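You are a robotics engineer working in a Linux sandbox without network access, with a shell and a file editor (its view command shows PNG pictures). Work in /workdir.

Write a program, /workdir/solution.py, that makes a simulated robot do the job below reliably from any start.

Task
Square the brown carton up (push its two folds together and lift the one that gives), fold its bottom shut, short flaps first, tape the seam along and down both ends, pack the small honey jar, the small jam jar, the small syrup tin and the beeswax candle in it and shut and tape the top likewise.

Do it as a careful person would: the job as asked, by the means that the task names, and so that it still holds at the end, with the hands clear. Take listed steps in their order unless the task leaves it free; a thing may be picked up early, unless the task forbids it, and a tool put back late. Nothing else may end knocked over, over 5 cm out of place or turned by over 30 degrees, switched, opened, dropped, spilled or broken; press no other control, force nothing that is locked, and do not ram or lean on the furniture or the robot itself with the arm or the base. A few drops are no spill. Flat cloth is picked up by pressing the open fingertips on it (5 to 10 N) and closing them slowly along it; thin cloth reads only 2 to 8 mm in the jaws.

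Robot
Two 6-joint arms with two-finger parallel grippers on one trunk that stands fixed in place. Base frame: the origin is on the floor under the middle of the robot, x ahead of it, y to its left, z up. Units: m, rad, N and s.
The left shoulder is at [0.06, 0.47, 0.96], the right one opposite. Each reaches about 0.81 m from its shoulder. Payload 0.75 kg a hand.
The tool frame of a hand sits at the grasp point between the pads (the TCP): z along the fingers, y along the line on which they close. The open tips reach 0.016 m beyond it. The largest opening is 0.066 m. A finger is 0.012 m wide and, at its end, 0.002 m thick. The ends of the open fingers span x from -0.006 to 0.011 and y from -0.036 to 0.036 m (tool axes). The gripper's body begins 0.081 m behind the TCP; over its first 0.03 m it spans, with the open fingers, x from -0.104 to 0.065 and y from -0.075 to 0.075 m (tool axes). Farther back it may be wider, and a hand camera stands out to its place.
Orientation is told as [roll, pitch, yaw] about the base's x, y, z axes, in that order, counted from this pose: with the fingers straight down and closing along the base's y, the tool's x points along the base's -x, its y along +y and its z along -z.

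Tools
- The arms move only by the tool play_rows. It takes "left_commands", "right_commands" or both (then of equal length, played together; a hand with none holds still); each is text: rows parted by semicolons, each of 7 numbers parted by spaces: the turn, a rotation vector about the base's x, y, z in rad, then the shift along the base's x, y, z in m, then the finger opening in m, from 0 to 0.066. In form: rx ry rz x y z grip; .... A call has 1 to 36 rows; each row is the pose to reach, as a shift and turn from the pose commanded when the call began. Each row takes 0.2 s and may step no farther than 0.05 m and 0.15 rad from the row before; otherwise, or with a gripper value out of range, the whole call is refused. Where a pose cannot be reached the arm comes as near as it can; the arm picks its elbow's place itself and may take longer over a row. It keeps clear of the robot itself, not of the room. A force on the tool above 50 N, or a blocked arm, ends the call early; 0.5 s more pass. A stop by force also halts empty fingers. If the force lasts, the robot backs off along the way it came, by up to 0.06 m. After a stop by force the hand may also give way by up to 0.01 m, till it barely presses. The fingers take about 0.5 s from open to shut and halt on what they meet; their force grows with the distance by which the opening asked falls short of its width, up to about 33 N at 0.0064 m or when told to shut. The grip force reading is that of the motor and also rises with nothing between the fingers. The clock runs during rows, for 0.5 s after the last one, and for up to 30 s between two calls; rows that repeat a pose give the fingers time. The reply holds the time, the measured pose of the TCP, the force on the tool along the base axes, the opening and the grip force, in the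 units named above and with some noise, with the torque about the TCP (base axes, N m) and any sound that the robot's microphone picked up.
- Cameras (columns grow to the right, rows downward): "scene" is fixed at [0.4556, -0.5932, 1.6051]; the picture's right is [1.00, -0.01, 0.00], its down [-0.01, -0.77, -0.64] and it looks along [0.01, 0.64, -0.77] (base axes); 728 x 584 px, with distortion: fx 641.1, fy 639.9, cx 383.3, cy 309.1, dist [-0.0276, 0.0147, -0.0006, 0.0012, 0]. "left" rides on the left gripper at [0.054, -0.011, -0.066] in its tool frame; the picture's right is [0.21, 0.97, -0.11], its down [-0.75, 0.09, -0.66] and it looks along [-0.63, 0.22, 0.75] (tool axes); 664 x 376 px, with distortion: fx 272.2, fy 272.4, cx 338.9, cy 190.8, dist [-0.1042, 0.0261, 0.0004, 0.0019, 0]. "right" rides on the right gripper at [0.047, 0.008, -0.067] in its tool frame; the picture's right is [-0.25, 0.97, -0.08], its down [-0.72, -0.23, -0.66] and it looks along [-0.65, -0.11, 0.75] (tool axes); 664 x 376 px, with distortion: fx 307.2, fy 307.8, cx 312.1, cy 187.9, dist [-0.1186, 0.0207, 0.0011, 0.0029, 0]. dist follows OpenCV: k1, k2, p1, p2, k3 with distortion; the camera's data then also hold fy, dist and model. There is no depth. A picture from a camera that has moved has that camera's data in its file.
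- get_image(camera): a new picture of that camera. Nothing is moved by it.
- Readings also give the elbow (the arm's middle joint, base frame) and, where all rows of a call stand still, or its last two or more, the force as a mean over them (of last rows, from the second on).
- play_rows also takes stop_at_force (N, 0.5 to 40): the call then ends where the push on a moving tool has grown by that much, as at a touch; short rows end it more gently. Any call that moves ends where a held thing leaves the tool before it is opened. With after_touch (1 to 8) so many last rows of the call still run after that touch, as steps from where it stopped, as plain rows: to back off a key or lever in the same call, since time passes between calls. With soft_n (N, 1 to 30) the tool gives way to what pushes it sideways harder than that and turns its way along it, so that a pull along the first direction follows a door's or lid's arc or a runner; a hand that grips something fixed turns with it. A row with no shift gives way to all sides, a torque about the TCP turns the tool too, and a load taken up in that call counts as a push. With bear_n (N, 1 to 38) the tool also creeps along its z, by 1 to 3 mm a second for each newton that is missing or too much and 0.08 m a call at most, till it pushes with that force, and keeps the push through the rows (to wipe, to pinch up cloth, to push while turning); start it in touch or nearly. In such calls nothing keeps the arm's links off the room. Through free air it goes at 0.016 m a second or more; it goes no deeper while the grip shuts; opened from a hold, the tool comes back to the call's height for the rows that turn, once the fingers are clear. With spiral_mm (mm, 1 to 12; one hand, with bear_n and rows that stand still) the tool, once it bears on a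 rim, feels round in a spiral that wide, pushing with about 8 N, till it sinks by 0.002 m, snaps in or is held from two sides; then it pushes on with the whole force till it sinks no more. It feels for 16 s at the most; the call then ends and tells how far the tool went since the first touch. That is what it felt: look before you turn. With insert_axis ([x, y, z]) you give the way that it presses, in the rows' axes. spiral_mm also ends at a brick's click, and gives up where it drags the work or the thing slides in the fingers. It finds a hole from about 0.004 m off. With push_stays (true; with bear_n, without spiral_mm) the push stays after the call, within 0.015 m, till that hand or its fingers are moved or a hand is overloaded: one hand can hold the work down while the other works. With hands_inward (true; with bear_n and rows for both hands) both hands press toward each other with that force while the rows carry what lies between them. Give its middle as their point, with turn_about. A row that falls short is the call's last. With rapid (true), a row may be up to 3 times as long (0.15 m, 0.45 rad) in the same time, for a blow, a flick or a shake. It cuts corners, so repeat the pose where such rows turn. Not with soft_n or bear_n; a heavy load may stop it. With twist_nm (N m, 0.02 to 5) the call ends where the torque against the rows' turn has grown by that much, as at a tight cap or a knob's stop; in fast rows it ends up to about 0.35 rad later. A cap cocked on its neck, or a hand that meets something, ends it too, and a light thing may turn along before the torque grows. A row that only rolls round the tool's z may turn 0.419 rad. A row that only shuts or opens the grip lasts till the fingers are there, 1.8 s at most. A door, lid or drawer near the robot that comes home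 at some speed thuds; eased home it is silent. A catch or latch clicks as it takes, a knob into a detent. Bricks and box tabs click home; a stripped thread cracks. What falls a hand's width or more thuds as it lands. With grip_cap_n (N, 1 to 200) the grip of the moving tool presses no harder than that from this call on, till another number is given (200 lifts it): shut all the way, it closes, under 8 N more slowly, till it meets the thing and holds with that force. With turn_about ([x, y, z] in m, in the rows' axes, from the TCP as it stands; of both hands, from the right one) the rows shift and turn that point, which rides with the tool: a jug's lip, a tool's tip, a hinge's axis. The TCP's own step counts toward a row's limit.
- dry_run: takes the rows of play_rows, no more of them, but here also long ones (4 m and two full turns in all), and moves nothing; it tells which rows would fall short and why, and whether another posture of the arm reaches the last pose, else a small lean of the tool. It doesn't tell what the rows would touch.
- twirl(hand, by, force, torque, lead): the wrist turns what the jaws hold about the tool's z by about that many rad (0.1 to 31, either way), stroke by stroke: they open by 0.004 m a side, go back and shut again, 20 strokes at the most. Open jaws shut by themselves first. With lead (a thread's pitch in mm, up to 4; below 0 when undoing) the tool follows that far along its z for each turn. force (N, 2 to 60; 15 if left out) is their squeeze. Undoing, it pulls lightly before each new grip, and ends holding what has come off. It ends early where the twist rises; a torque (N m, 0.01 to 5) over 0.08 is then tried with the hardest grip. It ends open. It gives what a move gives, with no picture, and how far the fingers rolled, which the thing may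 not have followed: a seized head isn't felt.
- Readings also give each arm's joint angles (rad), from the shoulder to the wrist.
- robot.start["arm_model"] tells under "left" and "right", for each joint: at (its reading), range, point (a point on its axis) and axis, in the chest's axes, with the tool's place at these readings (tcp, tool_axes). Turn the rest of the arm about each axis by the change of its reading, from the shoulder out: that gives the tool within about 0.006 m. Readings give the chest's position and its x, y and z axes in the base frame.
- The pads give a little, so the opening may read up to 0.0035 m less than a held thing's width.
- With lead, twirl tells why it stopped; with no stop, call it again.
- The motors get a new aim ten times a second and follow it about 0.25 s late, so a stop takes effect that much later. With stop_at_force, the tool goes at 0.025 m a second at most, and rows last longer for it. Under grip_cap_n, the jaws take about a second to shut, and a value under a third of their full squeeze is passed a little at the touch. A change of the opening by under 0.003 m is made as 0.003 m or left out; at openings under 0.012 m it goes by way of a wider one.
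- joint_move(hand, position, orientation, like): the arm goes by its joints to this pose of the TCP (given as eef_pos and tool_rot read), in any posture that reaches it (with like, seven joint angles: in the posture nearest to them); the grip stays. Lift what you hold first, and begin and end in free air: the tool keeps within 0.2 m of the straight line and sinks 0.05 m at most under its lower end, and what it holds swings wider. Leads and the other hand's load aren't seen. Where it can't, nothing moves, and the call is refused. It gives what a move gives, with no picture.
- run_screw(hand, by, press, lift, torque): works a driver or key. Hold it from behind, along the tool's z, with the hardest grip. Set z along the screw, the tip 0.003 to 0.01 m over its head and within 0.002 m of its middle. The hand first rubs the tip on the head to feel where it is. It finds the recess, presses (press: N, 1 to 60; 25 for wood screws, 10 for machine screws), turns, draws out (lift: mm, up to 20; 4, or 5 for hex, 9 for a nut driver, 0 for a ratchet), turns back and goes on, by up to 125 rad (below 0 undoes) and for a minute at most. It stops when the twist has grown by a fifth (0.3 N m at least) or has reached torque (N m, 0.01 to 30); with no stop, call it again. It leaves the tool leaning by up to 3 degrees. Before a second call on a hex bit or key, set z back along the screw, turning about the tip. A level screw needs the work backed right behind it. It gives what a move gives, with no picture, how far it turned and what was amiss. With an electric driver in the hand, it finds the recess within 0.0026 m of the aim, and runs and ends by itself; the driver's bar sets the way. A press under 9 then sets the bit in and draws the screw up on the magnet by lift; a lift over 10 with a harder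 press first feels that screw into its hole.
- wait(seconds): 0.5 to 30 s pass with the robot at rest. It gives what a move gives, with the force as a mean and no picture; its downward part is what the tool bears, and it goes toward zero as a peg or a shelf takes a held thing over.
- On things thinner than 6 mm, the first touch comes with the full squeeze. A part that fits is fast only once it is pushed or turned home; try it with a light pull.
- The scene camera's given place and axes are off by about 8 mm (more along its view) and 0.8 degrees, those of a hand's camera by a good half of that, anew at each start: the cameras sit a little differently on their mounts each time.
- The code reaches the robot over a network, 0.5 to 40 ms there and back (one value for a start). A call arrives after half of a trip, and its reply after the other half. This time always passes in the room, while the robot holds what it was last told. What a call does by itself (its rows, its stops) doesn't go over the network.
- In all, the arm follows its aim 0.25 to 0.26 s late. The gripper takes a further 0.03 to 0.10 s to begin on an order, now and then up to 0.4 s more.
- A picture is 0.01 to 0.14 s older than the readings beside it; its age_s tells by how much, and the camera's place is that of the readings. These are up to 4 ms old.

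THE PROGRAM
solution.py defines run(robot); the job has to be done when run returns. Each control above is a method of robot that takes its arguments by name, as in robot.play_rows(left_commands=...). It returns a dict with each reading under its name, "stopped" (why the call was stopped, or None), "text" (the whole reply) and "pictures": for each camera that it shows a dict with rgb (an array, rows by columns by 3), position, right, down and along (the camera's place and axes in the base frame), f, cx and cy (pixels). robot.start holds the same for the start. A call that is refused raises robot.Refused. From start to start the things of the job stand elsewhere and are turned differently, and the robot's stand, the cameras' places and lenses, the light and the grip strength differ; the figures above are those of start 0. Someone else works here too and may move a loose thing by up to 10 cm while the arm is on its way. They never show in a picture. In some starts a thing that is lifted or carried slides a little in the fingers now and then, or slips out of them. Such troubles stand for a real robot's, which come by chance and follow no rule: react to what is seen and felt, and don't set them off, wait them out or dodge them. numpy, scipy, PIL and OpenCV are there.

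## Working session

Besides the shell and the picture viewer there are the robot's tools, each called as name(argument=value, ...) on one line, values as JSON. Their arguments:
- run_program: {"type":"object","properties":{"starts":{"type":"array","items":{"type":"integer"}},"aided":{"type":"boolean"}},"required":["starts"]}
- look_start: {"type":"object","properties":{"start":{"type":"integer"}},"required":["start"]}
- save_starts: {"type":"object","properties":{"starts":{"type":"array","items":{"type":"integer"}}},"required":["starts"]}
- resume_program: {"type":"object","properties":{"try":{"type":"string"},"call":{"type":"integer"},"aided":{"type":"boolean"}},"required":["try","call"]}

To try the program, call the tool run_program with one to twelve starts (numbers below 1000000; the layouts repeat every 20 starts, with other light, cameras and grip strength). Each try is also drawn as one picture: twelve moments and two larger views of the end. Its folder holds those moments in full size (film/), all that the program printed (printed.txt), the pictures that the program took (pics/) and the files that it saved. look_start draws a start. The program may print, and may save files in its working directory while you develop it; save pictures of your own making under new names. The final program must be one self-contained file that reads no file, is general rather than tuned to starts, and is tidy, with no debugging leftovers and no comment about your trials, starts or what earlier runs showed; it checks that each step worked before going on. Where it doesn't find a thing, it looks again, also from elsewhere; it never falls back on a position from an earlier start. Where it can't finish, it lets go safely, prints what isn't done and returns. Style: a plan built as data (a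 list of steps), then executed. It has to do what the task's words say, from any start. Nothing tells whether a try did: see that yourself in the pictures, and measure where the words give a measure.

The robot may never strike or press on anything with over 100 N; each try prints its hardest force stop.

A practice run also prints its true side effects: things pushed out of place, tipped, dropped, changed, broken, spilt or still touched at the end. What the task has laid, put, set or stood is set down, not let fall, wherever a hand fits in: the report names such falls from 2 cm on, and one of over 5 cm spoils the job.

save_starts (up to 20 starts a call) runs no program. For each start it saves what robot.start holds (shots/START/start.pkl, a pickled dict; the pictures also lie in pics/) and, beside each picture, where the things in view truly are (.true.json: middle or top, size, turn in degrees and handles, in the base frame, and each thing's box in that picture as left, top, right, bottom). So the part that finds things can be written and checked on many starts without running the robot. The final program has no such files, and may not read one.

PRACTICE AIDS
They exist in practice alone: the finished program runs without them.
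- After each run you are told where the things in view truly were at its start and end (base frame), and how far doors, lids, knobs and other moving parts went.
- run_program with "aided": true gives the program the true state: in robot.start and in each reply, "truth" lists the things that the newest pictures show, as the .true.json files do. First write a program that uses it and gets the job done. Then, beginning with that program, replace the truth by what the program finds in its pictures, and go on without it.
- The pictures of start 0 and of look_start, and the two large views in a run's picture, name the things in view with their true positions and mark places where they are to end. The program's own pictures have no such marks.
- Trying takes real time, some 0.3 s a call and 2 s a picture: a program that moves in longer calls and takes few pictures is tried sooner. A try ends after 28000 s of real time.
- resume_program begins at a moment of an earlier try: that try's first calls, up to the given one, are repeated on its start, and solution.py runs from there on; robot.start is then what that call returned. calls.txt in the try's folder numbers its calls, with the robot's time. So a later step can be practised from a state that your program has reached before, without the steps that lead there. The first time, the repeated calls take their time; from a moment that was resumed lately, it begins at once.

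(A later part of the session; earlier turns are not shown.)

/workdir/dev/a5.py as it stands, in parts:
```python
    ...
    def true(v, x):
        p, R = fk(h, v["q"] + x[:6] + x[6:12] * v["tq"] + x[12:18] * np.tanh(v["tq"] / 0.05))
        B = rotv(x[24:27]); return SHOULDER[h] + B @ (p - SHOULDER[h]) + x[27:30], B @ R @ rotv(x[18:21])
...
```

```bash
cd /workdir; ls dev runs | head -100; wc -l dev/*.py
```

```text
dev:
a3.py
a4.py
a5.py
a6.py
base.py
cam.py
cn
dv.py
e1.py
e10.py
e11.py
e2.py
e3.py
e4.py
e5.py
e6.py
e7.py
e8.py
e9.py
f1.py
gun.py
lay.py
mk
mock.py
mont.py
p0_core.py
plot.py
q.py
t1.py

runs:
002_start6
003_start4
004_start7
005_start7
006_start7
007_start7
008_start7
009_start7
010_start7
011_start7
012_start7
013_start7
014_start7
015_start7
016_start7
017_start7
018_start7
019_start7
020_start7
021_start7
022_start7
023_start7
024_start7
025_start7
026_start7
027_start7
028_start7
029_start10
029_start3
030_start4
   29 dev/a3.py
   46 dev/a4.py
   42 dev/a5.py
   19 dev/a6.py
  122 dev/base.py
   10 dev/cam.py
   67 dev/dv.py
   22 dev/e1.py
   14 dev/e10.py
   28 dev/e11.py
   17 dev/e2.py
   29 dev/e3.py
   24 dev/e4.py
   17 dev/e5.py
   36 dev/e6.py
   12 dev/e7.py
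   15 dev/e8.py
   33 dev/e9.py
   26 dev/f1.py
   20 dev/gun.py
   27 dev/lay.py
   33 dev/mock.py
   17 dev/mont.py
  282 dev/p0_core.py
   14 dev/plot.py
    4 dev/q.py
   15 dev/t1.py
 1020 total
```

```bash
cd /workdir/dev; cat p0_core.py; cat dv.py
```

```text
import math

import cv2
import numpy as np
from scipy.optimize import least_squares
from scipy.spatial.transform import Rotation

X, Y, Z = np.eye(3)
DOWN = np.diag([-1.0, 1.0, -1.0])
HANDS = ("left", "right")
rad, deg = math.radians, math.degrees


class Trouble(Exception):
    """A step did not do what it should."""


# ---------------------------------------------------------------- geometry

def vec(*values):
    return np.array(values, float)


def norm(v):
    return float(np.linalg.norm(v))


def unit(v):
    return np.asarray(v, float) / norm(v)


def wrap(angle):
    return (angle + np.pi) % (2 * np.pi) - np.pi


def rotv(v):
    return cv2.Rodrigues(np.asarray(v, float))[0]


def logr(turn):
    return Rotation.from_matrix(turn).as_rotvec()


def spin(axis, degrees):
    return rotv(axis * rad(degrees))


def heading(v):
    return deg(math.atan2(v[1], v[0]))


def aim(azimuth, tilt, roll=0.0):
    """Tool axes: fingers tilted from straight down toward the azimuth, rolled about themselves."""
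    return spin(Z, azimuth) @ spin(-Y, tilt) @ DOWN @ spin(Z, roll)


class Pose:
    """A rigid frame."""

    def __init__(self, p=(0, 0, 0), R=np.eye(3)):
        self.p, self.R = np.array(p, float), R

    def __matmul__(self, other):
        if isinstance(other, Pose):
            return Pose(self.p + self.R @ other.p, self.R @ other.R)
        return self.p + np.asarray(other, float) @ self.R.T

    def __add__(self, shift):
        return Pose(self.p + shift, self.R)

    def inv(self):
        return Pose(-self.p @ self.R, self.R.T)

    def blend(self, other, share):
        return Pose(self.p + share * (other.p - self.p), rotv(share * logr(other.R @ self.R.T)) @ self.R)


# ---------------------------------------------------------------- arms

UPPER_ARM, FOREARM, WRIST_TO_TCP, CRANK = 0.30585, 0.3, 0.1998, 0.19595
JOINT_LOW = vec(-3.0, -1.75, 0.33, -3.0, -1.80, -3.02)
JOINT_HIGH = vec(3.0, 1.20, 3.05, 3.0, 2.17, 3.02)
JOINT_PACE = vec(0.07, 0.07, 0.08, 0.11, 0.11, 0.13)
RELAXED = vec(0, 0, 1.6, 0, 1.2, 0)
JOINT_SAG = vec(0, 0.041, 0.025, 0.08, 0.03, 0)
JOINT_DRAG = vec(0.003, 0.007, 0.009, 0.0027, 0.0045, 0.0036)
JOINT_DRAG_BY_LEVER = vec(0, 0.023, 0, 0, 0, 0)
JOINT_STIFFNESS = vec(200, 265, 227, 30, 60, 20)
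LEAST_BEND = 0.16
OPEN = 0.066
TIP = Pose((0.0025, 0, 0.016))


class Arm:
    """One arm. Its poses are those of the point between the fingertips, as they truly lie."""

    def __init__(self, name, start):
        self.name = name
        self.side = 1 if name == "left" else -1
        self.shoulder = vec(0.06, 0.47 * self.side, 0.96)
        self.errors = np.zeros(12)
        self.load = (0.0, np.zeros(3))
        self.read(start)
        self.hold_here()
        self.grip = min(self.width, OPEN) if start[name + "_gripper_force"] < 4 else 0.0

    def read(self, reply):
        name = self.name
        self.reading = Pose(reply[name + "_eef_pos"],
                            Rotation.from_euler("xyz", reply[name + "_tool_rot"]).as_matrix() @ DOWN)
        near = np.array(reply[name + "_joint angles"])[[0, 1, 3, 4, 5, 6]]
        near[[0, 3, 5]] *= -self.side
        self.q = self.solve(self.reading, near) if abs(near[4]) > 0.3 and near[2] > 0.6 else near
        self.force = np.array(reply[name + "_contact_force"])
        self.width = reply[name + "_grip_width"]

    def hold_here(self):
        self.sent, self.q_sent, self.lead = self.reading, self.q, np.zeros(6)

    def levers(self, q, point):
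        """The arm of a weight at this point of the tool about each joint."""
        height = (self.chain(q) @ point)[2]
        return np.array([height - (self.chain(q + d) @ point)[2] for d in np.eye(6) * 1e-5]) / 1e-5

    def command(self, q):
        """Takes q as the next aim; returns the pose to ask for, ahead of the joints' friction and sag."""
        self.lead = np.clip(self.lead + (q - self.q_sent) / 0.0015, -1, 1)
        self.q_sent = q
        own = self.levers(q, vec(0, 0, -0.11))
        sag = JOINT_SAG * own + self.load[0] * self.levers(q, self.load[1]) / JOINT_STIFFNESS
        return self.chain(q - sag + self.lead * (JOINT_DRAG + JOINT_DRAG_BY_LEVER * np.abs(own)))

    def chain(self, q):
        """The TCP as the motors would read it at these joint angles."""
        waist = rotv(Z * q[0])
        forearm = waist @ rotv(Y * (q[1] + q[2]))
        R = forearm @ rotv(Z * q[3]) @ rotv(Y * q[4]) @ rotv(Z * q[5])
        upper = waist @ vec(math.sin(q[1] + CRANK), 0, math.cos(q[1] + CRANK))
        return Pose(self.shoulder + upper * UPPER_ARM + forearm[:, 2] * FOREARM + R[:, 2] * WRIST_TO_TCP, R)

    def solve(self, tcp, near):
        wrist = tcp.p - tcp.R[:, 2] * WRIST_TO_TCP - self.shoulder
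        d = min(max(norm(wrist), 0.05), UPPER_ARM + FOREARM - 1e-5)
        waist = math.atan2(wrist[1], wrist[0])
        lift = (math.atan2(norm(wrist[:2]), wrist[2]) - CRANK
                - math.acos((UPPER_ARM ** 2 + d * d - FOREARM ** 2) / (2 * UPPER_ARM * d)))
        elbow = CRANK + math.acos((d * d - UPPER_ARM ** 2 - FOREARM ** 2) / (2 * UPPER_ARM * FOREARM))
        M = (rotv(Z * waist) @ rotv(Y * (lift + elbow))).T @ tcp.R
        twist, bend = math.atan2(M[1, 2], M[0, 2]), math.acos(min(1.0, max(-1.0, M[2, 2])))
        roll = math.atan2(M[2, 1], -M[2, 0])
        return min(vec(waist, lift, elbow, twist, bend, roll),
                   vec(waist, lift, elbow, wrap(twist + np.pi), -bend, wrap(roll + np.pi)),
                   key=lambda q: abs(q[3] - near[3]) + abs(q[4] - near[4]))

    def place(self, q, errors=None):
        """The true fingertip pose at these joint readings."""
        e = self.errors if errors is None else errors
        return self.chain(q + e[:6]) @ Pose(R=rotv(e[6:9])) @ TIP + e[9:12]

    def joints(self, pose, near=RELAXED):
        e = self.errors
        return self.solve((pose + -e[9:12]) @ TIP.inv() @ Pose(R=rotv(-e[6:9])), near) - e[:6]

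    def reaches(self, pose, near=RELAXED, margin=0.0):
        q = self.joints(pose, near)
        return bool(np.all(q > JOINT_LOW + margin) and np.all(q < JOINT_HIGH - margin))

    @property
    def pose(self):
        return self.place(self.q)

    @property
    def goal(self):
        return self.place(self.q_sent)


class Body:
    """Both arms, moved through lists of waypoints: poses, openings, or (pose, opening) pairs."""

    def __init__(self, robot):
        self.robot = robot
        self.left, self.right = (Arm(name, robot.start) for name in HANDS)
        self.arms = (self.left, self.right)
        self.reply = robot.start

    def move(self, paths, step=0.03, turn=0.12, by_joints=False, **options):
        """Plays the paths in step with each other; tells whether they ran to their end."""
        rows = {arm: [] for arm in paths}
        now = {arm: (arm.goal, arm.q_sent, arm.grip) for arm in paths}
        for i in range(max(map(len, paths.values()))):
            ends = {}
            for arm, path in paths.items():
                point = path[min(i, len(path) - 1)]
                if not isinstance(point, tuple):
                    point = (point, now[arm][2]) if isinstance(point, Pose) else (now[arm][0], point)
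                ends[arm] = point
            count = max(math.ceil(max(norm(end.p - now[arm][0].p) / step,
                                      norm(logr(end.R @ now[arm][0].R.T)) / turn, 1) - 1e-3)
                        for arm, (end, _) in ends.items())
            for _ in range(8):
                legs = {arm: self.leg(arm, *now[arm][:2], ends[arm][0], count, by_joints) for arm in paths}
                haste = max(self.haste(arm, [now[arm][1]] + leg) for arm, leg in legs.items())
                if haste <= 1:
                    break
                count = math.ceil(count * min(haste, 1.6))
            else:
                raise Trouble("a path passes a posture that the wrist cannot follow")
            for arm, leg in legs.items():
                rows[arm] += [(q, ends[arm][1]) for q in leg]
                now[arm] = (ends[arm][0], leg[-1], ends[arm][1])
        return self.play(rows, **options)

    @staticmethod
    def leg(arm, start, q, end, count, by_joints):
        leg = []
        last = arm.joints(end, q) if by_joints else None
        for i in range(1, count + 1):
            if by_joints:
                leg.append(q + (last - q) * i / count)
            else:
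                leg.append(arm.joints(start.blend(end, i / count), leg[-1] if leg else q))
            if (np.any(leg[-1] < np.minimum(JOINT_LOW, q - 1e-3)) or np.any(leg[-1] > np.maximum(JOINT_HIGH, q + 1e-3))
                    or abs(leg[-1][4]) < min(LEAST_BEND, abs(q[4]) - 1e-3)):
                raise Trouble(f"the {arm.name} arm does not reach {end.p.round(3)} (joints {leg[-1].round(2)})")
        return leg

    @staticmethod
    def haste(arm, leg):
        """The largest step of a leg, as a share of what one row may take."""
        poses = [arm.chain(q) for q in leg]
        return max([np.abs(np.diff(leg, axis=0) / (2 * JOINT_PACE)).max()]
                   + [max(norm(b.p - a.p) / 0.047, norm(logr(b.R @ a.R.T)) / 0.143) for a, b in zip(poses, poses[1:])])

    def play(self, rows, **options):
        arms = list(rows)
        table = [[(arm.sent, arm.grip) for arm in arms]]
        for row in zip(*rows.values()):
            last, new = table[-1], [(arm.command(q), grip) for arm, (q, grip) in zip(arms, row)]
            parts = max(math.ceil(max(norm(b.p - a.p) / 0.049, norm(logr(b.R @ a.R.T)) / 0.147, 1))
                        for (a, _), (b, _) in zip(last, new))
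            table += [[(a.blend(b, (i + 1) / parts), grip) for (a, _), (b, grip) in zip(last, new)] for i in range(parts)]
        for first in range(1, len(table), 36):
            commands = {}
            for arm, path in zip(arms, zip(*table[first:first + 36])):
                commands[arm.name + "_commands"] = "; ".join(
                    " ".join(f"{n:.5f}" for n in (*logr(pose.R @ arm.sent.R.T), *(pose.p - arm.sent.p), grip))
                    for pose, grip in path)
                arm.sent, arm.grip = path[-1]
            self.take(self.robot.play_rows(**commands, **options))
            if self.reply["stopped"]:
                return False
        return True

    def swing(self, arm, pose, near=RELAXED):
        """Goes by the joints, also into another posture of the wrist."""
        q = arm.joints(pose, near)
        arm.sent = arm.command(q)
        like = np.insert(q * vec(-arm.side, 1, 1, -arm.side, 1, -arm.side), 2, 0)
        self.take(self.robot.joint_move(hand=arm.name, position=arm.sent.p.tolist(), like=like.tolist(),
                                        orientation=Rotation.from_matrix(arm.sent.R @ DOWN).as_euler("xyz").tolist()))

    def take(self, reply):
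        self.reply = reply
        for arm in self.arms:
            arm.read(reply)
            if reply["stopped"]:
                arm.hold_here()

    def settle(self, targets, tolerance=0.002, tries=3):
        """Trims the commands till the soft arms truly stand at their targets."""
        for _ in range(tries):
            paths = {}
            for arm, target in targets.items():
                shift, turn = target.p - arm.pose.p, logr(target.R @ arm.pose.R.T)
                if norm(shift) > 0.04:
                    raise Trouble(f"the {arm.name} hand is held up")
                if norm(shift) > tolerance or norm(turn) > 12 * tolerance:
                    paths[arm] = [Pose(arm.goal.p + 0.9 * shift, rotv(0.8 * turn) @ arm.goal.R)]
            if not paths:
                return
            self.move(paths)


np.set_printoptions(suppress=True, linewidth=200)
CAL7 = dict(left=np.r_[np.radians([0.8, 0.1, -0.3, -2.2, 1.3, -0.6, -0.2, -0.2, -2.8]), 0, 0, 0], right=np.r_[np.radians([-0.5, 1.8, -1.8, -0.4, 3.7, -0.6, -1.1, -0.2, -2.8]), 0, 0, 0])
def tdict(r): return {t["name"].replace("brown carton ", ""): t for t in (r.get("truth") or [])}
def flat_frame(T):
    a = np.array(T["back wall"]["pivot"]); b = np.array(T["left wall"]["centre"])
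    ey = unit((b - a) * [1, 1, 0]); ex = np.cross(ey, Z); o = a + ey * 0.29; o[2] = a[2] - 0.0095
    return Pose(o, np.column_stack([ex, ey, Z]))
def angles(r, F):
    T = tdict(r)
    s = " ".join("%s=%.0f" % ("".join(w[0] if w != "back" else "k" for w in n.split()[:2]), t["now"]) for n, t in sorted(T.items()) if "now" in t and abs(t["now"]) > 1.6 and n not in ("back wall",) and (n != "right wall" or "left wall" not in T))
    c = T.get("brown carton")
    return s + (" C%s y%.0f t%.0f" % (ints(F.inv() @ np.array(c["centre"]) * 1000), c["yaw"], c["tilt"]) if c else "")
def ints(v): return "(" + ",".join("%d" % round(x) for x in v) + ")"
class Dev(Body):
    def __init__(s, robot, cal=CAL7):
        super().__init__(robot); s.log = []; s.F = Pose()
        for a in s.arms: a.errors = cal[a.name]
        s.keep = {}; s.resumed = robot.start["clock"] > 0.5
        if s.resumed:
            import glob, pickle
            key = np.r_[robot.start["left_eef_pos"], robot.start["right_eef_pos"]]; best = (9, None)
            for f in sorted(glob.glob("/workdir/runs/*/state.pkl"))[::-1][:40]:
                with open(f, "rb") as fh:
                    while True:
                        try: st = pickle.load(fh)
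                        except EOFError: break
                        d = norm(st["key"] - key) + 0.0002 * abs(st["clock"] - robot.start["clock"])
                        if d < best[0]: best = (d, st, f)
            st = best[1]; print("resumed", best[2].split("/")[-2], "%.4f" % best[0]); s.F = Pose(*st["F"]); s.keep = st["keep"]
            for a, (q, p, R, g, a.lead, a.load) in zip(s.arms, st["arms"]): a.q_sent, a.sent, a.grip = q, Pose(p, R), g
        else: s.F = flat_frame(tdict(robot.start))
    def take(s, reply):
        super().take(reply)
        import pickle
        pickle.dump(dict(clock=reply["clock"], key=np.r_[reply["left_eef_pos"], reply["right_eef_pos"]], F=(s.F.p, s.F.R), keep=s.keep, arms=[(a.q_sent, a.sent.p, a.sent.R, a.grip, a.lead, a.load) for a in s.arms], reply={k: v for k, v in reply.items() if k != "pictures"}), open("state.pkl", "ab"))
        odd = [l for l in reply["text"].split("\n") if not l.startswith(("clock", "left_", "right_", "chest", "left joints", "right joints", "stops so"))]
        if odd: print("TEXT", " | ".join(odd)[:150])
    def say(s, tag="", arms=None):
        print(tag, *["%s%s e%s F%s" % (a.name[0].upper(), ints(s.F.inv() @ a.pose.p * 1000), ints((a.pose.p - a.goal.p) @ s.F.R * 1000), ints(a.force @ s.F.R)) for a in (s.arms if arms is None else arms)], angles(s.reply, s.F))
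    def pic(s, *cams):
        for cam in cams:
            r = s.robot.get_image(camera=cam)
            s.log.append(dict(cam=cam, pic=r["pictures"][cam], truth=r.get("truth"), read={k: v for k, v in s.reply.items() if k not in ("pictures", "text", "truth")}))
    def save(s):
        import pickle
        pickle.dump(s.log, open("log.pkl", "wb"))
    def shift_item(s, arm, t, to):
        p = np.array(t["centre"]) + Z * -0.005; to = vec(*to, p[2])
        A = Pose(p, aim(heading(p - arm.shoulder), 15)); B = Pose(to, aim(heading(to - arm.shoulder), 15))
        s.move({arm: [(A + Z * 0.09, OPEN)]}, by_joints=True); t2 = tdict(s.reply)[t["name"]]
        if norm(np.array(t2["centre"]) - t["centre"]) > 0.005: return s.shift_item(arm, t2, to[:2])
        s.move({arm: [A + Z * -0.008]}); s.move({arm: [0.0] * 3})
        s.move({arm: [A + Z * 0.12, B + Z * 0.12, B + Z * -0.008]}); s.move({arm: [OPEN] * 3 + [B + Z * 0.12]})
    def lying(s):
        c = tdict(s.reply)["brown carton"]
        return Pose(np.array(c["centre"]) - Z * 0.0017, spin(Z, c["yaw"] + 90))
    def mark(s, tag): print("MARK", tag, "t=%.1f" % s.reply["clock"])
def standing(b):
    """frame of the standing carton from truth: origin at mid height, y along the long walls; u = direction of end walls"""
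    T = tdict(b.reply)
    for cam in ("scene", "left", "right"):
        if all(k + " wall" in T for k in ("left", "right", "back")): break
        T.update(tdict(b.robot.get_image(camera=cam)))
    l, r, k = (np.array(T[n + " wall"]["centre"]) for n in ("left", "right", "back"))
    c = (l + r) / 2; ey = unit((l - r) * [1, 1, 0]); ey *= np.sign(ey[1]); u = unit((k - c) * [1, 1, 0]); u *= np.sign(u[0])
    return Pose(c, np.column_stack([np.cross(ey, Z), ey, Z])), u
```

```bash
cd /workdir/dev; cat e4.py e9.py e11.py gun.py e10.py; cat mk cn mock.py q.py
```

```text
def square(b):
    L, R = b.arms; T = tdict(b.robot.start); F = b.F
    b.shift_item(L, T["small jam jar"], (0.5, 0.45)); b.shift_item(L, T["small honey jar"], (0.38, 0.45))
    b.shift_item(R, T["beeswax candle"], (0.66, -0.36))
    P = lambda x, y, z, A: F @ Pose((x, y, z), A)
    AL = aim(-90, 45, -90); AR = aim(90, 30, 90)
    b.move({L: [(P(0, 0.14, 0.12, AL), 0.0)], R: [(P(0, -0.30, 0.12, AR), 0.0)]}, by_joints=True)
    tg = {L: P(0, 0.13, 0.012, AL), R: P(0, -0.30, 0.012, AR)}
    b.move({a: [t] for a, t in tg.items()}); b.settle(tg)
    b.move({L: [L.goal + Z * -0.014], R: [R.goal + Z * -0.008]})
    b.move({R: [R.goal + F.R @ vec(0, 0.028, 0.002)]}, step=0.007)
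    arc = lambda a, r=0.158: P(0, -0.11 - r * math.cos(rad(a)), r * math.sin(rad(a)), aim(90, 30 + min(a, 90) * 0.5, 90))
    b.move({R: [arc(a) for a in (5, 10, 20, 30, 40, 50)]}, step=0.012); b.say("50", [R])
    b.move({R: [arc(45, 0.2)]}); b.say("rel", [])
    b.move({R: [arc(20, 0.2), arc(20, 0.16)]}); b.say("rel", [])
    return arc
def run(robot):
    b = Dev(robot); L, R = b.arms
    arc = square(b)
    b.move({R: [arc(a, 0.15) for a in (30, 45, 60)]})
    for a in (75, 90, 100):
        b.move({R: [arc(a, 0.15)]}, step=0.015); b.say("a%d" % a, [R])
        b.move({R: [arc(a - 30, 0.15)]}); b.say("rel", [])
    b.take(robot.wait(seconds=10)); b.say("wait", []); b.pic("scene"); b.mark("sq")
def lower(p, A, w=OPEN):
    """hand pose whose lower fingertip is at p"""
    return Pose(p, A) @ Pose((0, np.sign(A[2, 1]) * w / 2, 0))
def run(robot):
    b = Dev(robot); L, R = b.arms; F = b.F
    P = lambda x, y, z, A: F @ Pose((x, y, z), A)
    LO = lambda x, y, z, A: F @ lower((x, y, z), A)
    AL = aim(-90, 42, -90); AR = aim(90, 58, 90)
    b.move({L: [(P(0, 0.15, 0.10, AL), 0.0)], R: [(LO(0, -0.31, 0.10, AR), OPEN)]}, by_joints=True)
    tg = {L: P(0, 0.13, 0.014, AL), R: LO(0, -0.298, 0.014, AR)}
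    b.move({a: [t] for a, t in tg.items()}); b.settle(tg)
    b.move({L: [L.goal + Z * -0.016], R: [R.goal + Z * -0.010]}); b.say("dn")
    b.move({R: [R.goal + F.R @ vec(0, 0.04, 0.002)]}, step=0.007); b.say("push")
    arc = lambda a, r, t=58: LO(0, -0.108 - r * math.cos(rad(a)), 0.002 + r * math.sin(rad(a)), aim(90, t, 90))
    for leg in ([(10, .152), (20, .154), (30, .156), (45, .156)], [(60, .155), (75, .154), (94, .152)]):
        b.move({R: [arc(*a) for a in leg]}, step=0.015); b.say("a%d" % leg[-1][0], [R])
    b.mark("sq")
    HL = aim(-90, 90, -90); HR = aim(90, 90, 90)
    b.move({L: [P(0, 0.155, 0.04, AL), (P(0, 0.215, 0.108, HL), OPEN)]}); b.say("left")
    b.move({R: [arc(105, .154), arc(113, .158), arc(121, .162)]}, step=0.012); b.say("over", [R])
    b.move({R: [R.goal + F.R @ vec(0, -0.015, 0.04), P(0, -0.23, 0.21, HR)]}); b.say("off", [])
    b.move({R: [P(0, -0.24, 0.108, HR), P(0, -0.13, 0.108, HR)]}); b.say("right"); b.pic("scene")
    def hands(z, turn=0, gap=0.222, shear=0):
        C = P(0, 0.009, z, spin(Y, turn))
        return {L: C @ Pose((0, gap / 2, 0.023 + shear), HL), R: C @ Pose((0, -gap / 2, 0.023 - shear), HR)}
    def go(*states, **k):
        H = [hands(*s) for s in states]; b.move({a: [h[a] for h in H] for a in b.arms}, **k)
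    go((0.085,)); b.say("clamp")
    go((0.19,), *[(0.19, t) for t in range(10, 91, 10)]); b.say("turned"); b.pic("scene")
    go((0.13, 90)); b.say("down"); b.mark("down")
    go((0.13, 90, 0.245))
    go((0.13, 90, 0.33)); b.say("free", [])
    b.pic("scene"); b.mark("free")
def lower(p, A, w=OPEN):
    return Pose(p, A) @ Pose((0, np.sign(A[2, 1]) * w / 2, 0))
def run(robot):
    b = Dev(robot); L, R = b.arms; F = b.F
    P = lambda x, y, z, A: F @ Pose((x, y, z), A)
    LO = lambda x, y, z, A: F @ lower((x, y, z), A)
    AL = aim(-90, 42, -90); HL = aim(-90, 90, -90); HR = aim(90, 90, 90)
    arc = lambda a, r, t=58: LO(0, -0.108 - r * math.cos(rad(a)), 0.002 + r * math.sin(rad(a)), aim(90, t, 90))
    b.move({L: [P(0, 0.155, 0.04, AL), (P(0, 0.27, 0.108, HL), OPEN)]})
    b.move({R: [arc(105, .154), arc(113, .158), arc(124, .162), arc(136, .162)]}, step=0.012); b.say("over", [R])
    b.move({R: [arc(126, .175), arc(113, .186), arc(100, .197), arc(95, .215)]}, step=0.012); b.say("back", [R])
    b.move({R: [(P(0, -0.24, 0.22, HR), 0.0), P(0, -0.26, 0.11, HR)], L: [P(0, 0.14, 0.095, HL)]}); b.say("off", [])
    b.move({R: [P(0, -0.24, 0.09, HR), P(0, -0.17, 0.10, HR), P(0, -0.115, 0.112, HR)]}, step=0.015); b.say("right")
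    b.move({R: [OPEN] * 2}); b.say("open", [])
    def hands(z, turn=0, gap=0.222, shear=0):
        C = P(0, 0.012, z, spin(Y, turn))
        return {L: C @ Pose((0, gap / 2, 0.01 + shear), HL), R: C @ Pose((0, -gap / 2, 0.025 - shear), HR)}
    def go(*states, **k):
        H = [hands(*s) for s in states]; b.move({a: [h[a] for h in H] for a in b.arms}, **k)
    go((0.085,)); b.say("clamp")
    go((0.19,), *[(0.19, t) for t in range(10, 91, 10)]); b.say("turned", [])
    go((0.13, 90)); b.say("down"); b.mark("down")
    go((0.13, 90, 0.29)); b.say("free", []); b.mark("free")
    go((0.235, 90, 0.29))
    for gap in (0.24, 0.22, 0.19):
        go((0.235, 90, gap), step=0.005); b.say("gap")
    b.pic("scene")
    go((0.235, 90, 0.29)); b.say("rel", [])
ROLLER = vec(0.1415, -0.0505, 0)
def grab(b, tilt=10, at=-0.062):
    L, R = b.arms
    b.move({R: [(Pose((0.45, -0.45, 0.95), aim(-30, 0)), OPEN)]}, by_joints=True); b.pic("right"); b.move({R: [OPEN]})
    g = tdict(b.reply).get("red tape gun", dict(centre=[0.522, -0.478, 0.77], yaw=-63)); G = Pose(g["centre"], spin(Z, g["yaw"]))
    H = Pose((at, -0.0168, -0.022), aim(0, tilt))
    b.move({R: [(G @ H + Z * 0.07, 0.05)]}, by_joints=True); b.settle({R: G @ H + Z * 0.06})
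    b.move({R: [R.goal + Z * -0.058]}); b.settle({R: G @ H}); b.move({R: [0.0] * 4}); print("width", R.width)
    held = R.pose.inv() @ G
    b.keep["held"] = (held.p, held.R); b.keep["G"] = (G.p, G.R)
    b.move({R: [R.goal + Z * 0.15]}, step=0.02)
    return held
def gunsay(b, tag):
    R = b.right; G = R.pose @ Pose(*b.keep["held"]); g = tdict(b.reply).get("red tape gun")
    s = ""
    if g: s = "slip c%s h%s" % (ints(G.inv() @ g["centre"] * 1000), ints((G.inv() @ g["handles"][0] - vec(-.094, -.0168, 0)) * 1000) if "handles" in g else "")
    print(tag, "roller", ints(b.F.inv() @ (G @ ROLLER) * 1000), "e", ints((G @ ROLLER - R.goal @ Pose(*b.keep["held"]) @ ROLLER) @ b.F.R * 1000), "F", ints(R.force @ b.F.R), "w%.1f" % (R.width * 1000), s, angles(b.reply, b.F))
def nose(travel, lean):
    """gun axes: nose down, going along the azimuth travel, handle leading by lean"""
    return spin(Z, travel) @ spin(Y, lean) @ np.column_stack([-Z, -X, Y])
def run(robot):
    b = Dev(robot); L, R = b.arms
    C, u = standing(b)
    def tip(arm, a, rho=0.06, off=0.006):
        s = arm.side
        return C @ Pose((0, s * (0.12 - rho * math.sin(rad(a)) + off * math.cos(rad(a))), 0.0465 + rho * math.cos(rad(a)) + off * math.sin(rad(a))), aim(-90 * s, np.interp(a, [0, 90, 120], [80, 35, 25]), 180))
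    def go(A, **k): b.move({arm: [tip(arm, a) for a in A] for arm in b.arms}, **k)
    b.move({a: [a.goal @ Pose((0, 0, -0.03)), tip(a, -15)] for a in b.arms}); b.say("ready", []); b.mark("ready")
    lo = -15
    for top in (15, 45, 90, 120):
        go(range(lo, top + 1, 15), step=0.012); b.say("a%d" % top)
        if top >= 90: b.pic("scene")
        go(range(top, -16, -15)); b.say(" rel", []); lo = 0
    b.pic("scene")
#!/bin/bash
cd /workdir/dev; cat "$@" > ../solution.py; python3 -m py_compile ../solution.py; date
#!/bin/bash
# cn RUN TIME -> call number; also writes /tmp/st.pkl and runs the mock from there
d=$(ls -d /workdir/runs/$1_*); grep " $2 s" $d/calls.txt | head -1
python3 - <<PY
import pickle
f=open('$d/state.pkl','rb')
while 1:
    s=pickle.load(f)
    if abs(s['clock']-$2)<0.11: pickle.dump(s['reply'],open('/tmp/st.pkl','wb')); break
PY
n=${d##*start}; python3 /workdir/dev/mock.py $((${n%%_*} % 20)) /tmp/st.pkl
"""ideal kinematic follower: checks reach only.  usage: mock.py START [state.pkl]"""
import sys, pickle, json, runpy, io, contextlib, numpy as np, traceback
from scipy.spatial.transform import Rotation
M = runpy.run_path("/workdir/solution.py")
class Mock:
    class Refused(Exception): pass
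    def __init__(s, n, state=None):
        s.start = pickle.load(open(f"/workdir/shots/{n}/start.pkl", "rb"))
        s.start["truth"] = json.load(open(f"/workdir/shots/{n}/pics/000_scene.true.json"))["things"]
        if state: s.start.update(pickle.load(open(state, "rb")))
        s.now = dict(s.start); s.arms = {h: M["Arm"](h, s.start) for h in ("left", "right")}; s.t = 0; s.minw = 9
    def play_rows(s, **k):
        for h, a in s.arms.items():
            if h + "_commands" in k:
                o = a.sent; rows = k[h + "_commands"].split(";")
                for row in rows:
                    v = np.array(row.split(), float); a.sent = M["Pose"](o.p + v[3:6], M["rotv"](v[:3]) @ o.R); a.q = a.solve(a.sent, a.q); s.minw = min(s.minw, abs(a.q[4]))
                q = a.q.copy(); q[[0, 3, 5]] *= -a.side
                s.now.update({h + "_eef_pos": list(a.sent.p), h + "_tool_rot": list(Rotation.from_matrix(a.sent.R @ M["DOWN"].T).as_euler("xyz")), h + "_joint angles": list(np.insert(q, 2, 0)), h + "_grip_width": v[6]})
        s.t += 0.5 + 0.2 * len(rows); s.now["clock"] = s.t
        return dict(s.now)
    def joint_move(s, hand, position, orientation, like):
        a = s.arms[hand]; a.sent = M["Pose"](position, Rotation.from_euler("xyz", orientation).as_matrix() @ M["DOWN"]); a.q = np.delete(like, 2); a.q[[0, 3, 5]] *= -a.side
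        return s.play_rows(**{hand + "_commands": "0 0 0 0 0 0 %f" % s.now[hand + "_grip_width"]})
    def wait(s, seconds): return dict(s.now)
    def get_image(s, camera): return dict(s.now)
r = Mock(*sys.argv[1:]); out = io.StringIO()
try:
    import os; os.chdir("/tmp")
    with contextlib.redirect_stdout(out): M["run"](r)
    print("mock ok, %.0f s, min wrist %.2f" % (r.t, r.minw))
except Exception as e:
    print(out.getvalue()[-200:]); print([(f.lineno, f.line[:110]) for f in traceback.extract_tb(e.__traceback__)[1:] if f.name not in ("move", "leg")], repr(e))
import pickle, runpy, sys, numpy as np
globals().update(runpy.run_path("/workdir/dev/p0_core.py"))
np.set_printoptions(suppress=True, precision=2, linewidth=200)
st = pickle.load(open("/workdir/shots/7/start.pkl", "rb")); L, R = Arm("left", st), Arm("right", st)
```

View /workdir/start0/pics/000_scene.png

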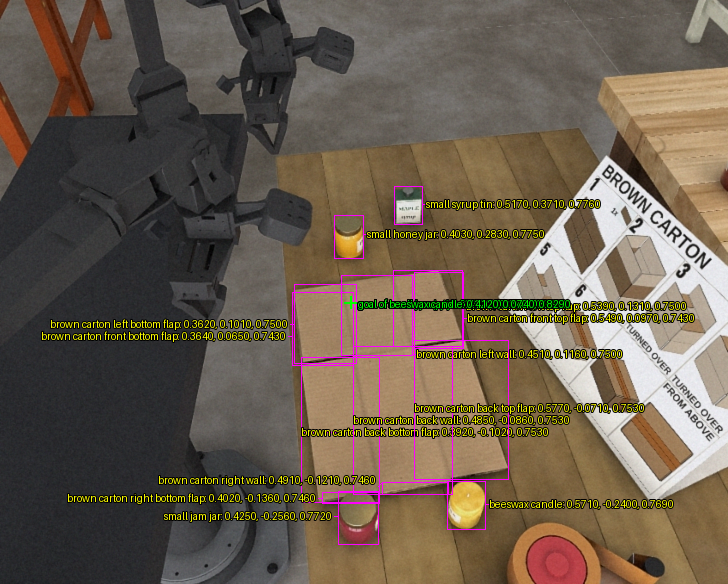

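```bash
cd /workdir; ls my | head -80; ls runs/028_start7 runs/028_start7/film runs/028_start7/pics | head -60; python3 -c "
import json
d=json.load(open('shots/7/pics/000_scene.true.json'))
for t in d['things']: print({k:v for k,v in t.items() if k!='box'})
"
```

```text
a.png
b.png
err7.pkl
gun.png
leaf.png
m0.png
m12.png
m18.png
m6.png
s0.png
runs/028_start7:
calls.txt
film
film.png
pics
printed.txt
solution.py
state.pkl

runs/028_start7/film:
00_44s.png
01_51s.png
02_51s.png
03_57s.png
04_57s.png
05_67s.png
06_67s.png
07_72s.png
08_72s.png
09_73s.png
10_73s.png
11_74s.png

runs/028_start7/pics:
052_scene.json
052_scene.png
{'name': 'brown carton', 'centre': [0.435, 0.008, 0.743], 'size': [0.24, 0.101, 0.004], 'yaw': -102.0, 'tilt': 0, 'foot_top_z': [0.741, 0.744]}
{'name': 'small honey jar', 'centre': [0.351, 0.247, 0.775], 'size': [0.052, 0.052, 0.068], 'yaw': -174.0, 'tilt': 0, 'foot_top_z': [0.741, 0.809]}
{'name': 'brown carton inside', 'top': [0.392, 0.017, 0.829], 'size': [0.228, 0.158], 'yaw': -102.0}
{'name': 'small jam jar', 'centre': [0.483, 0.26, 0.772], 'size': [0.052, 0.052, 0.062], 'yaw': 170.0, 'tilt': 0, 'foot_top_z': [0.741, 0.803]}
{'name': 'small syrup tin', 'centre': [0.303, -0.389, 0.776], 'size': [0.052, 0.036, 0.071], 'yaw': 125.0, 'tilt': 0, 'foot_top_z': [0.741, 0.812]}
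{'name': 'beeswax candle', 'centre': [0.565, -0.293, 0.77], 'size': [0.044, 0.044, 0.057], 'yaw': 32.0, 'tilt': 0, 'foot_top_z': [0.741, 0.798]}
{'name': 'brown carton left bottom flap', 'centre': [0.354, 0.061, 0.75], 'handles': [[0.315, 0.041, 0.75]], 'moves': 'turns', 'axis': [-0.21, -0.98, 0.03], 'pivot': [0.397, 0.052, 0.75], 'now': 0.0, 'shut_open': [90.0, 0.0]}
{'name': 'brown carton front bottom flap', 'centre': [0.343, 0.027, 0.743], 'handles': [[0.317, 0.073, 0.743]], 'moves': 'turns', 'axis': [0.21, 0.98, 0.0], 'pivot': [0.386, 0.018, 0.743], 'now': 0.0, 'shut_open': [90.0, 0.0]}
{'name': 'brown carton left wall', 'centre': [0.442, 0.042, 0.75], 'moves': 'turns', 'axis': [-0.98, 0.21, 0.0], 'pivot': [0.425, -0.041, 0.751], 'now': 2.0, 'shut_open': [90.0, 0.0]}
{'name': 'brown carton back bottom flap', 'centre': [0.308, -0.139, 0.752], 'handles': [[0.266, -0.17, 0.752]], 'moves': 'turns', 'axis': [-0.21, -0.98, 0.0], 'pivot': [0.351, -0.148, 0.752], 'now': 0.0, 'shut_open': [90.0, 0.0]}
{'name': 'brown carton right bottom flap', 'centre': [0.305, -0.174, 0.746], 'handles': [[0.277, -0.14, 0.745]], 'moves': 'turns', 'axis': [0.21, 0.98, -0.03], 'pivot': [0.347, -0.183, 0.746], 'now': -0.0, 'shut_open': [90.0, 0.0]}
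{'name': 'brown carton back wall', 'centre': [0.4, -0.158, 0.752], 'moves': 'turns', 'axis': [-0.98, 0.21, 0.0], 'pivot': [0.376, -0.276, 0.751], 'now': 178.0, 'shut_open': [90.0, 0.0]}
{'name': 'brown carton left top flap', 'centre': [0.53, 0.024, 0.75], 'handles': [[0.564, 0.017, 0.75]], 'moves': 'turns', 'axis': [0.21, 0.98, -0.03], 'pivot': [0.488, 0.033, 0.75], 'now': 0.0, 'shut_open': [90.0, 0.0]}
{'name': 'brown carton right wall', 'centre': [0.393, -0.193, 0.746], 'moves': 'turns', 'axis': [-0.98, 0.21, 0.0], 'pivot': [0.411, -0.11, 0.744], 'now': 2.0, 'shut_open': [90.0, 0.0]}
{'name': 'brown carton front top flap', 'centre': [0.527, -0.011, 0.743], 'handles': [[0.561, -0.019, 0.743]], 'moves': 'turns', 'axis': [-0.21, -0.98, 0.0], 'pivot': [0.485, -0.002, 0.743], 'now': 0.0, 'shut_open': [90.0, 0.0]}
{'name': 'brown carton back top flap', 'centre': [0.492, -0.178, 0.752], 'handles': [[0.526, -0.185, 0.752]], 'moves': 'turns', 'axis': [0.21, 0.98, 0.0], 'pivot': [0.45, -0.169, 0.752], 'now': 0.0, 'shut_open': [90.0, 0.0]}
```

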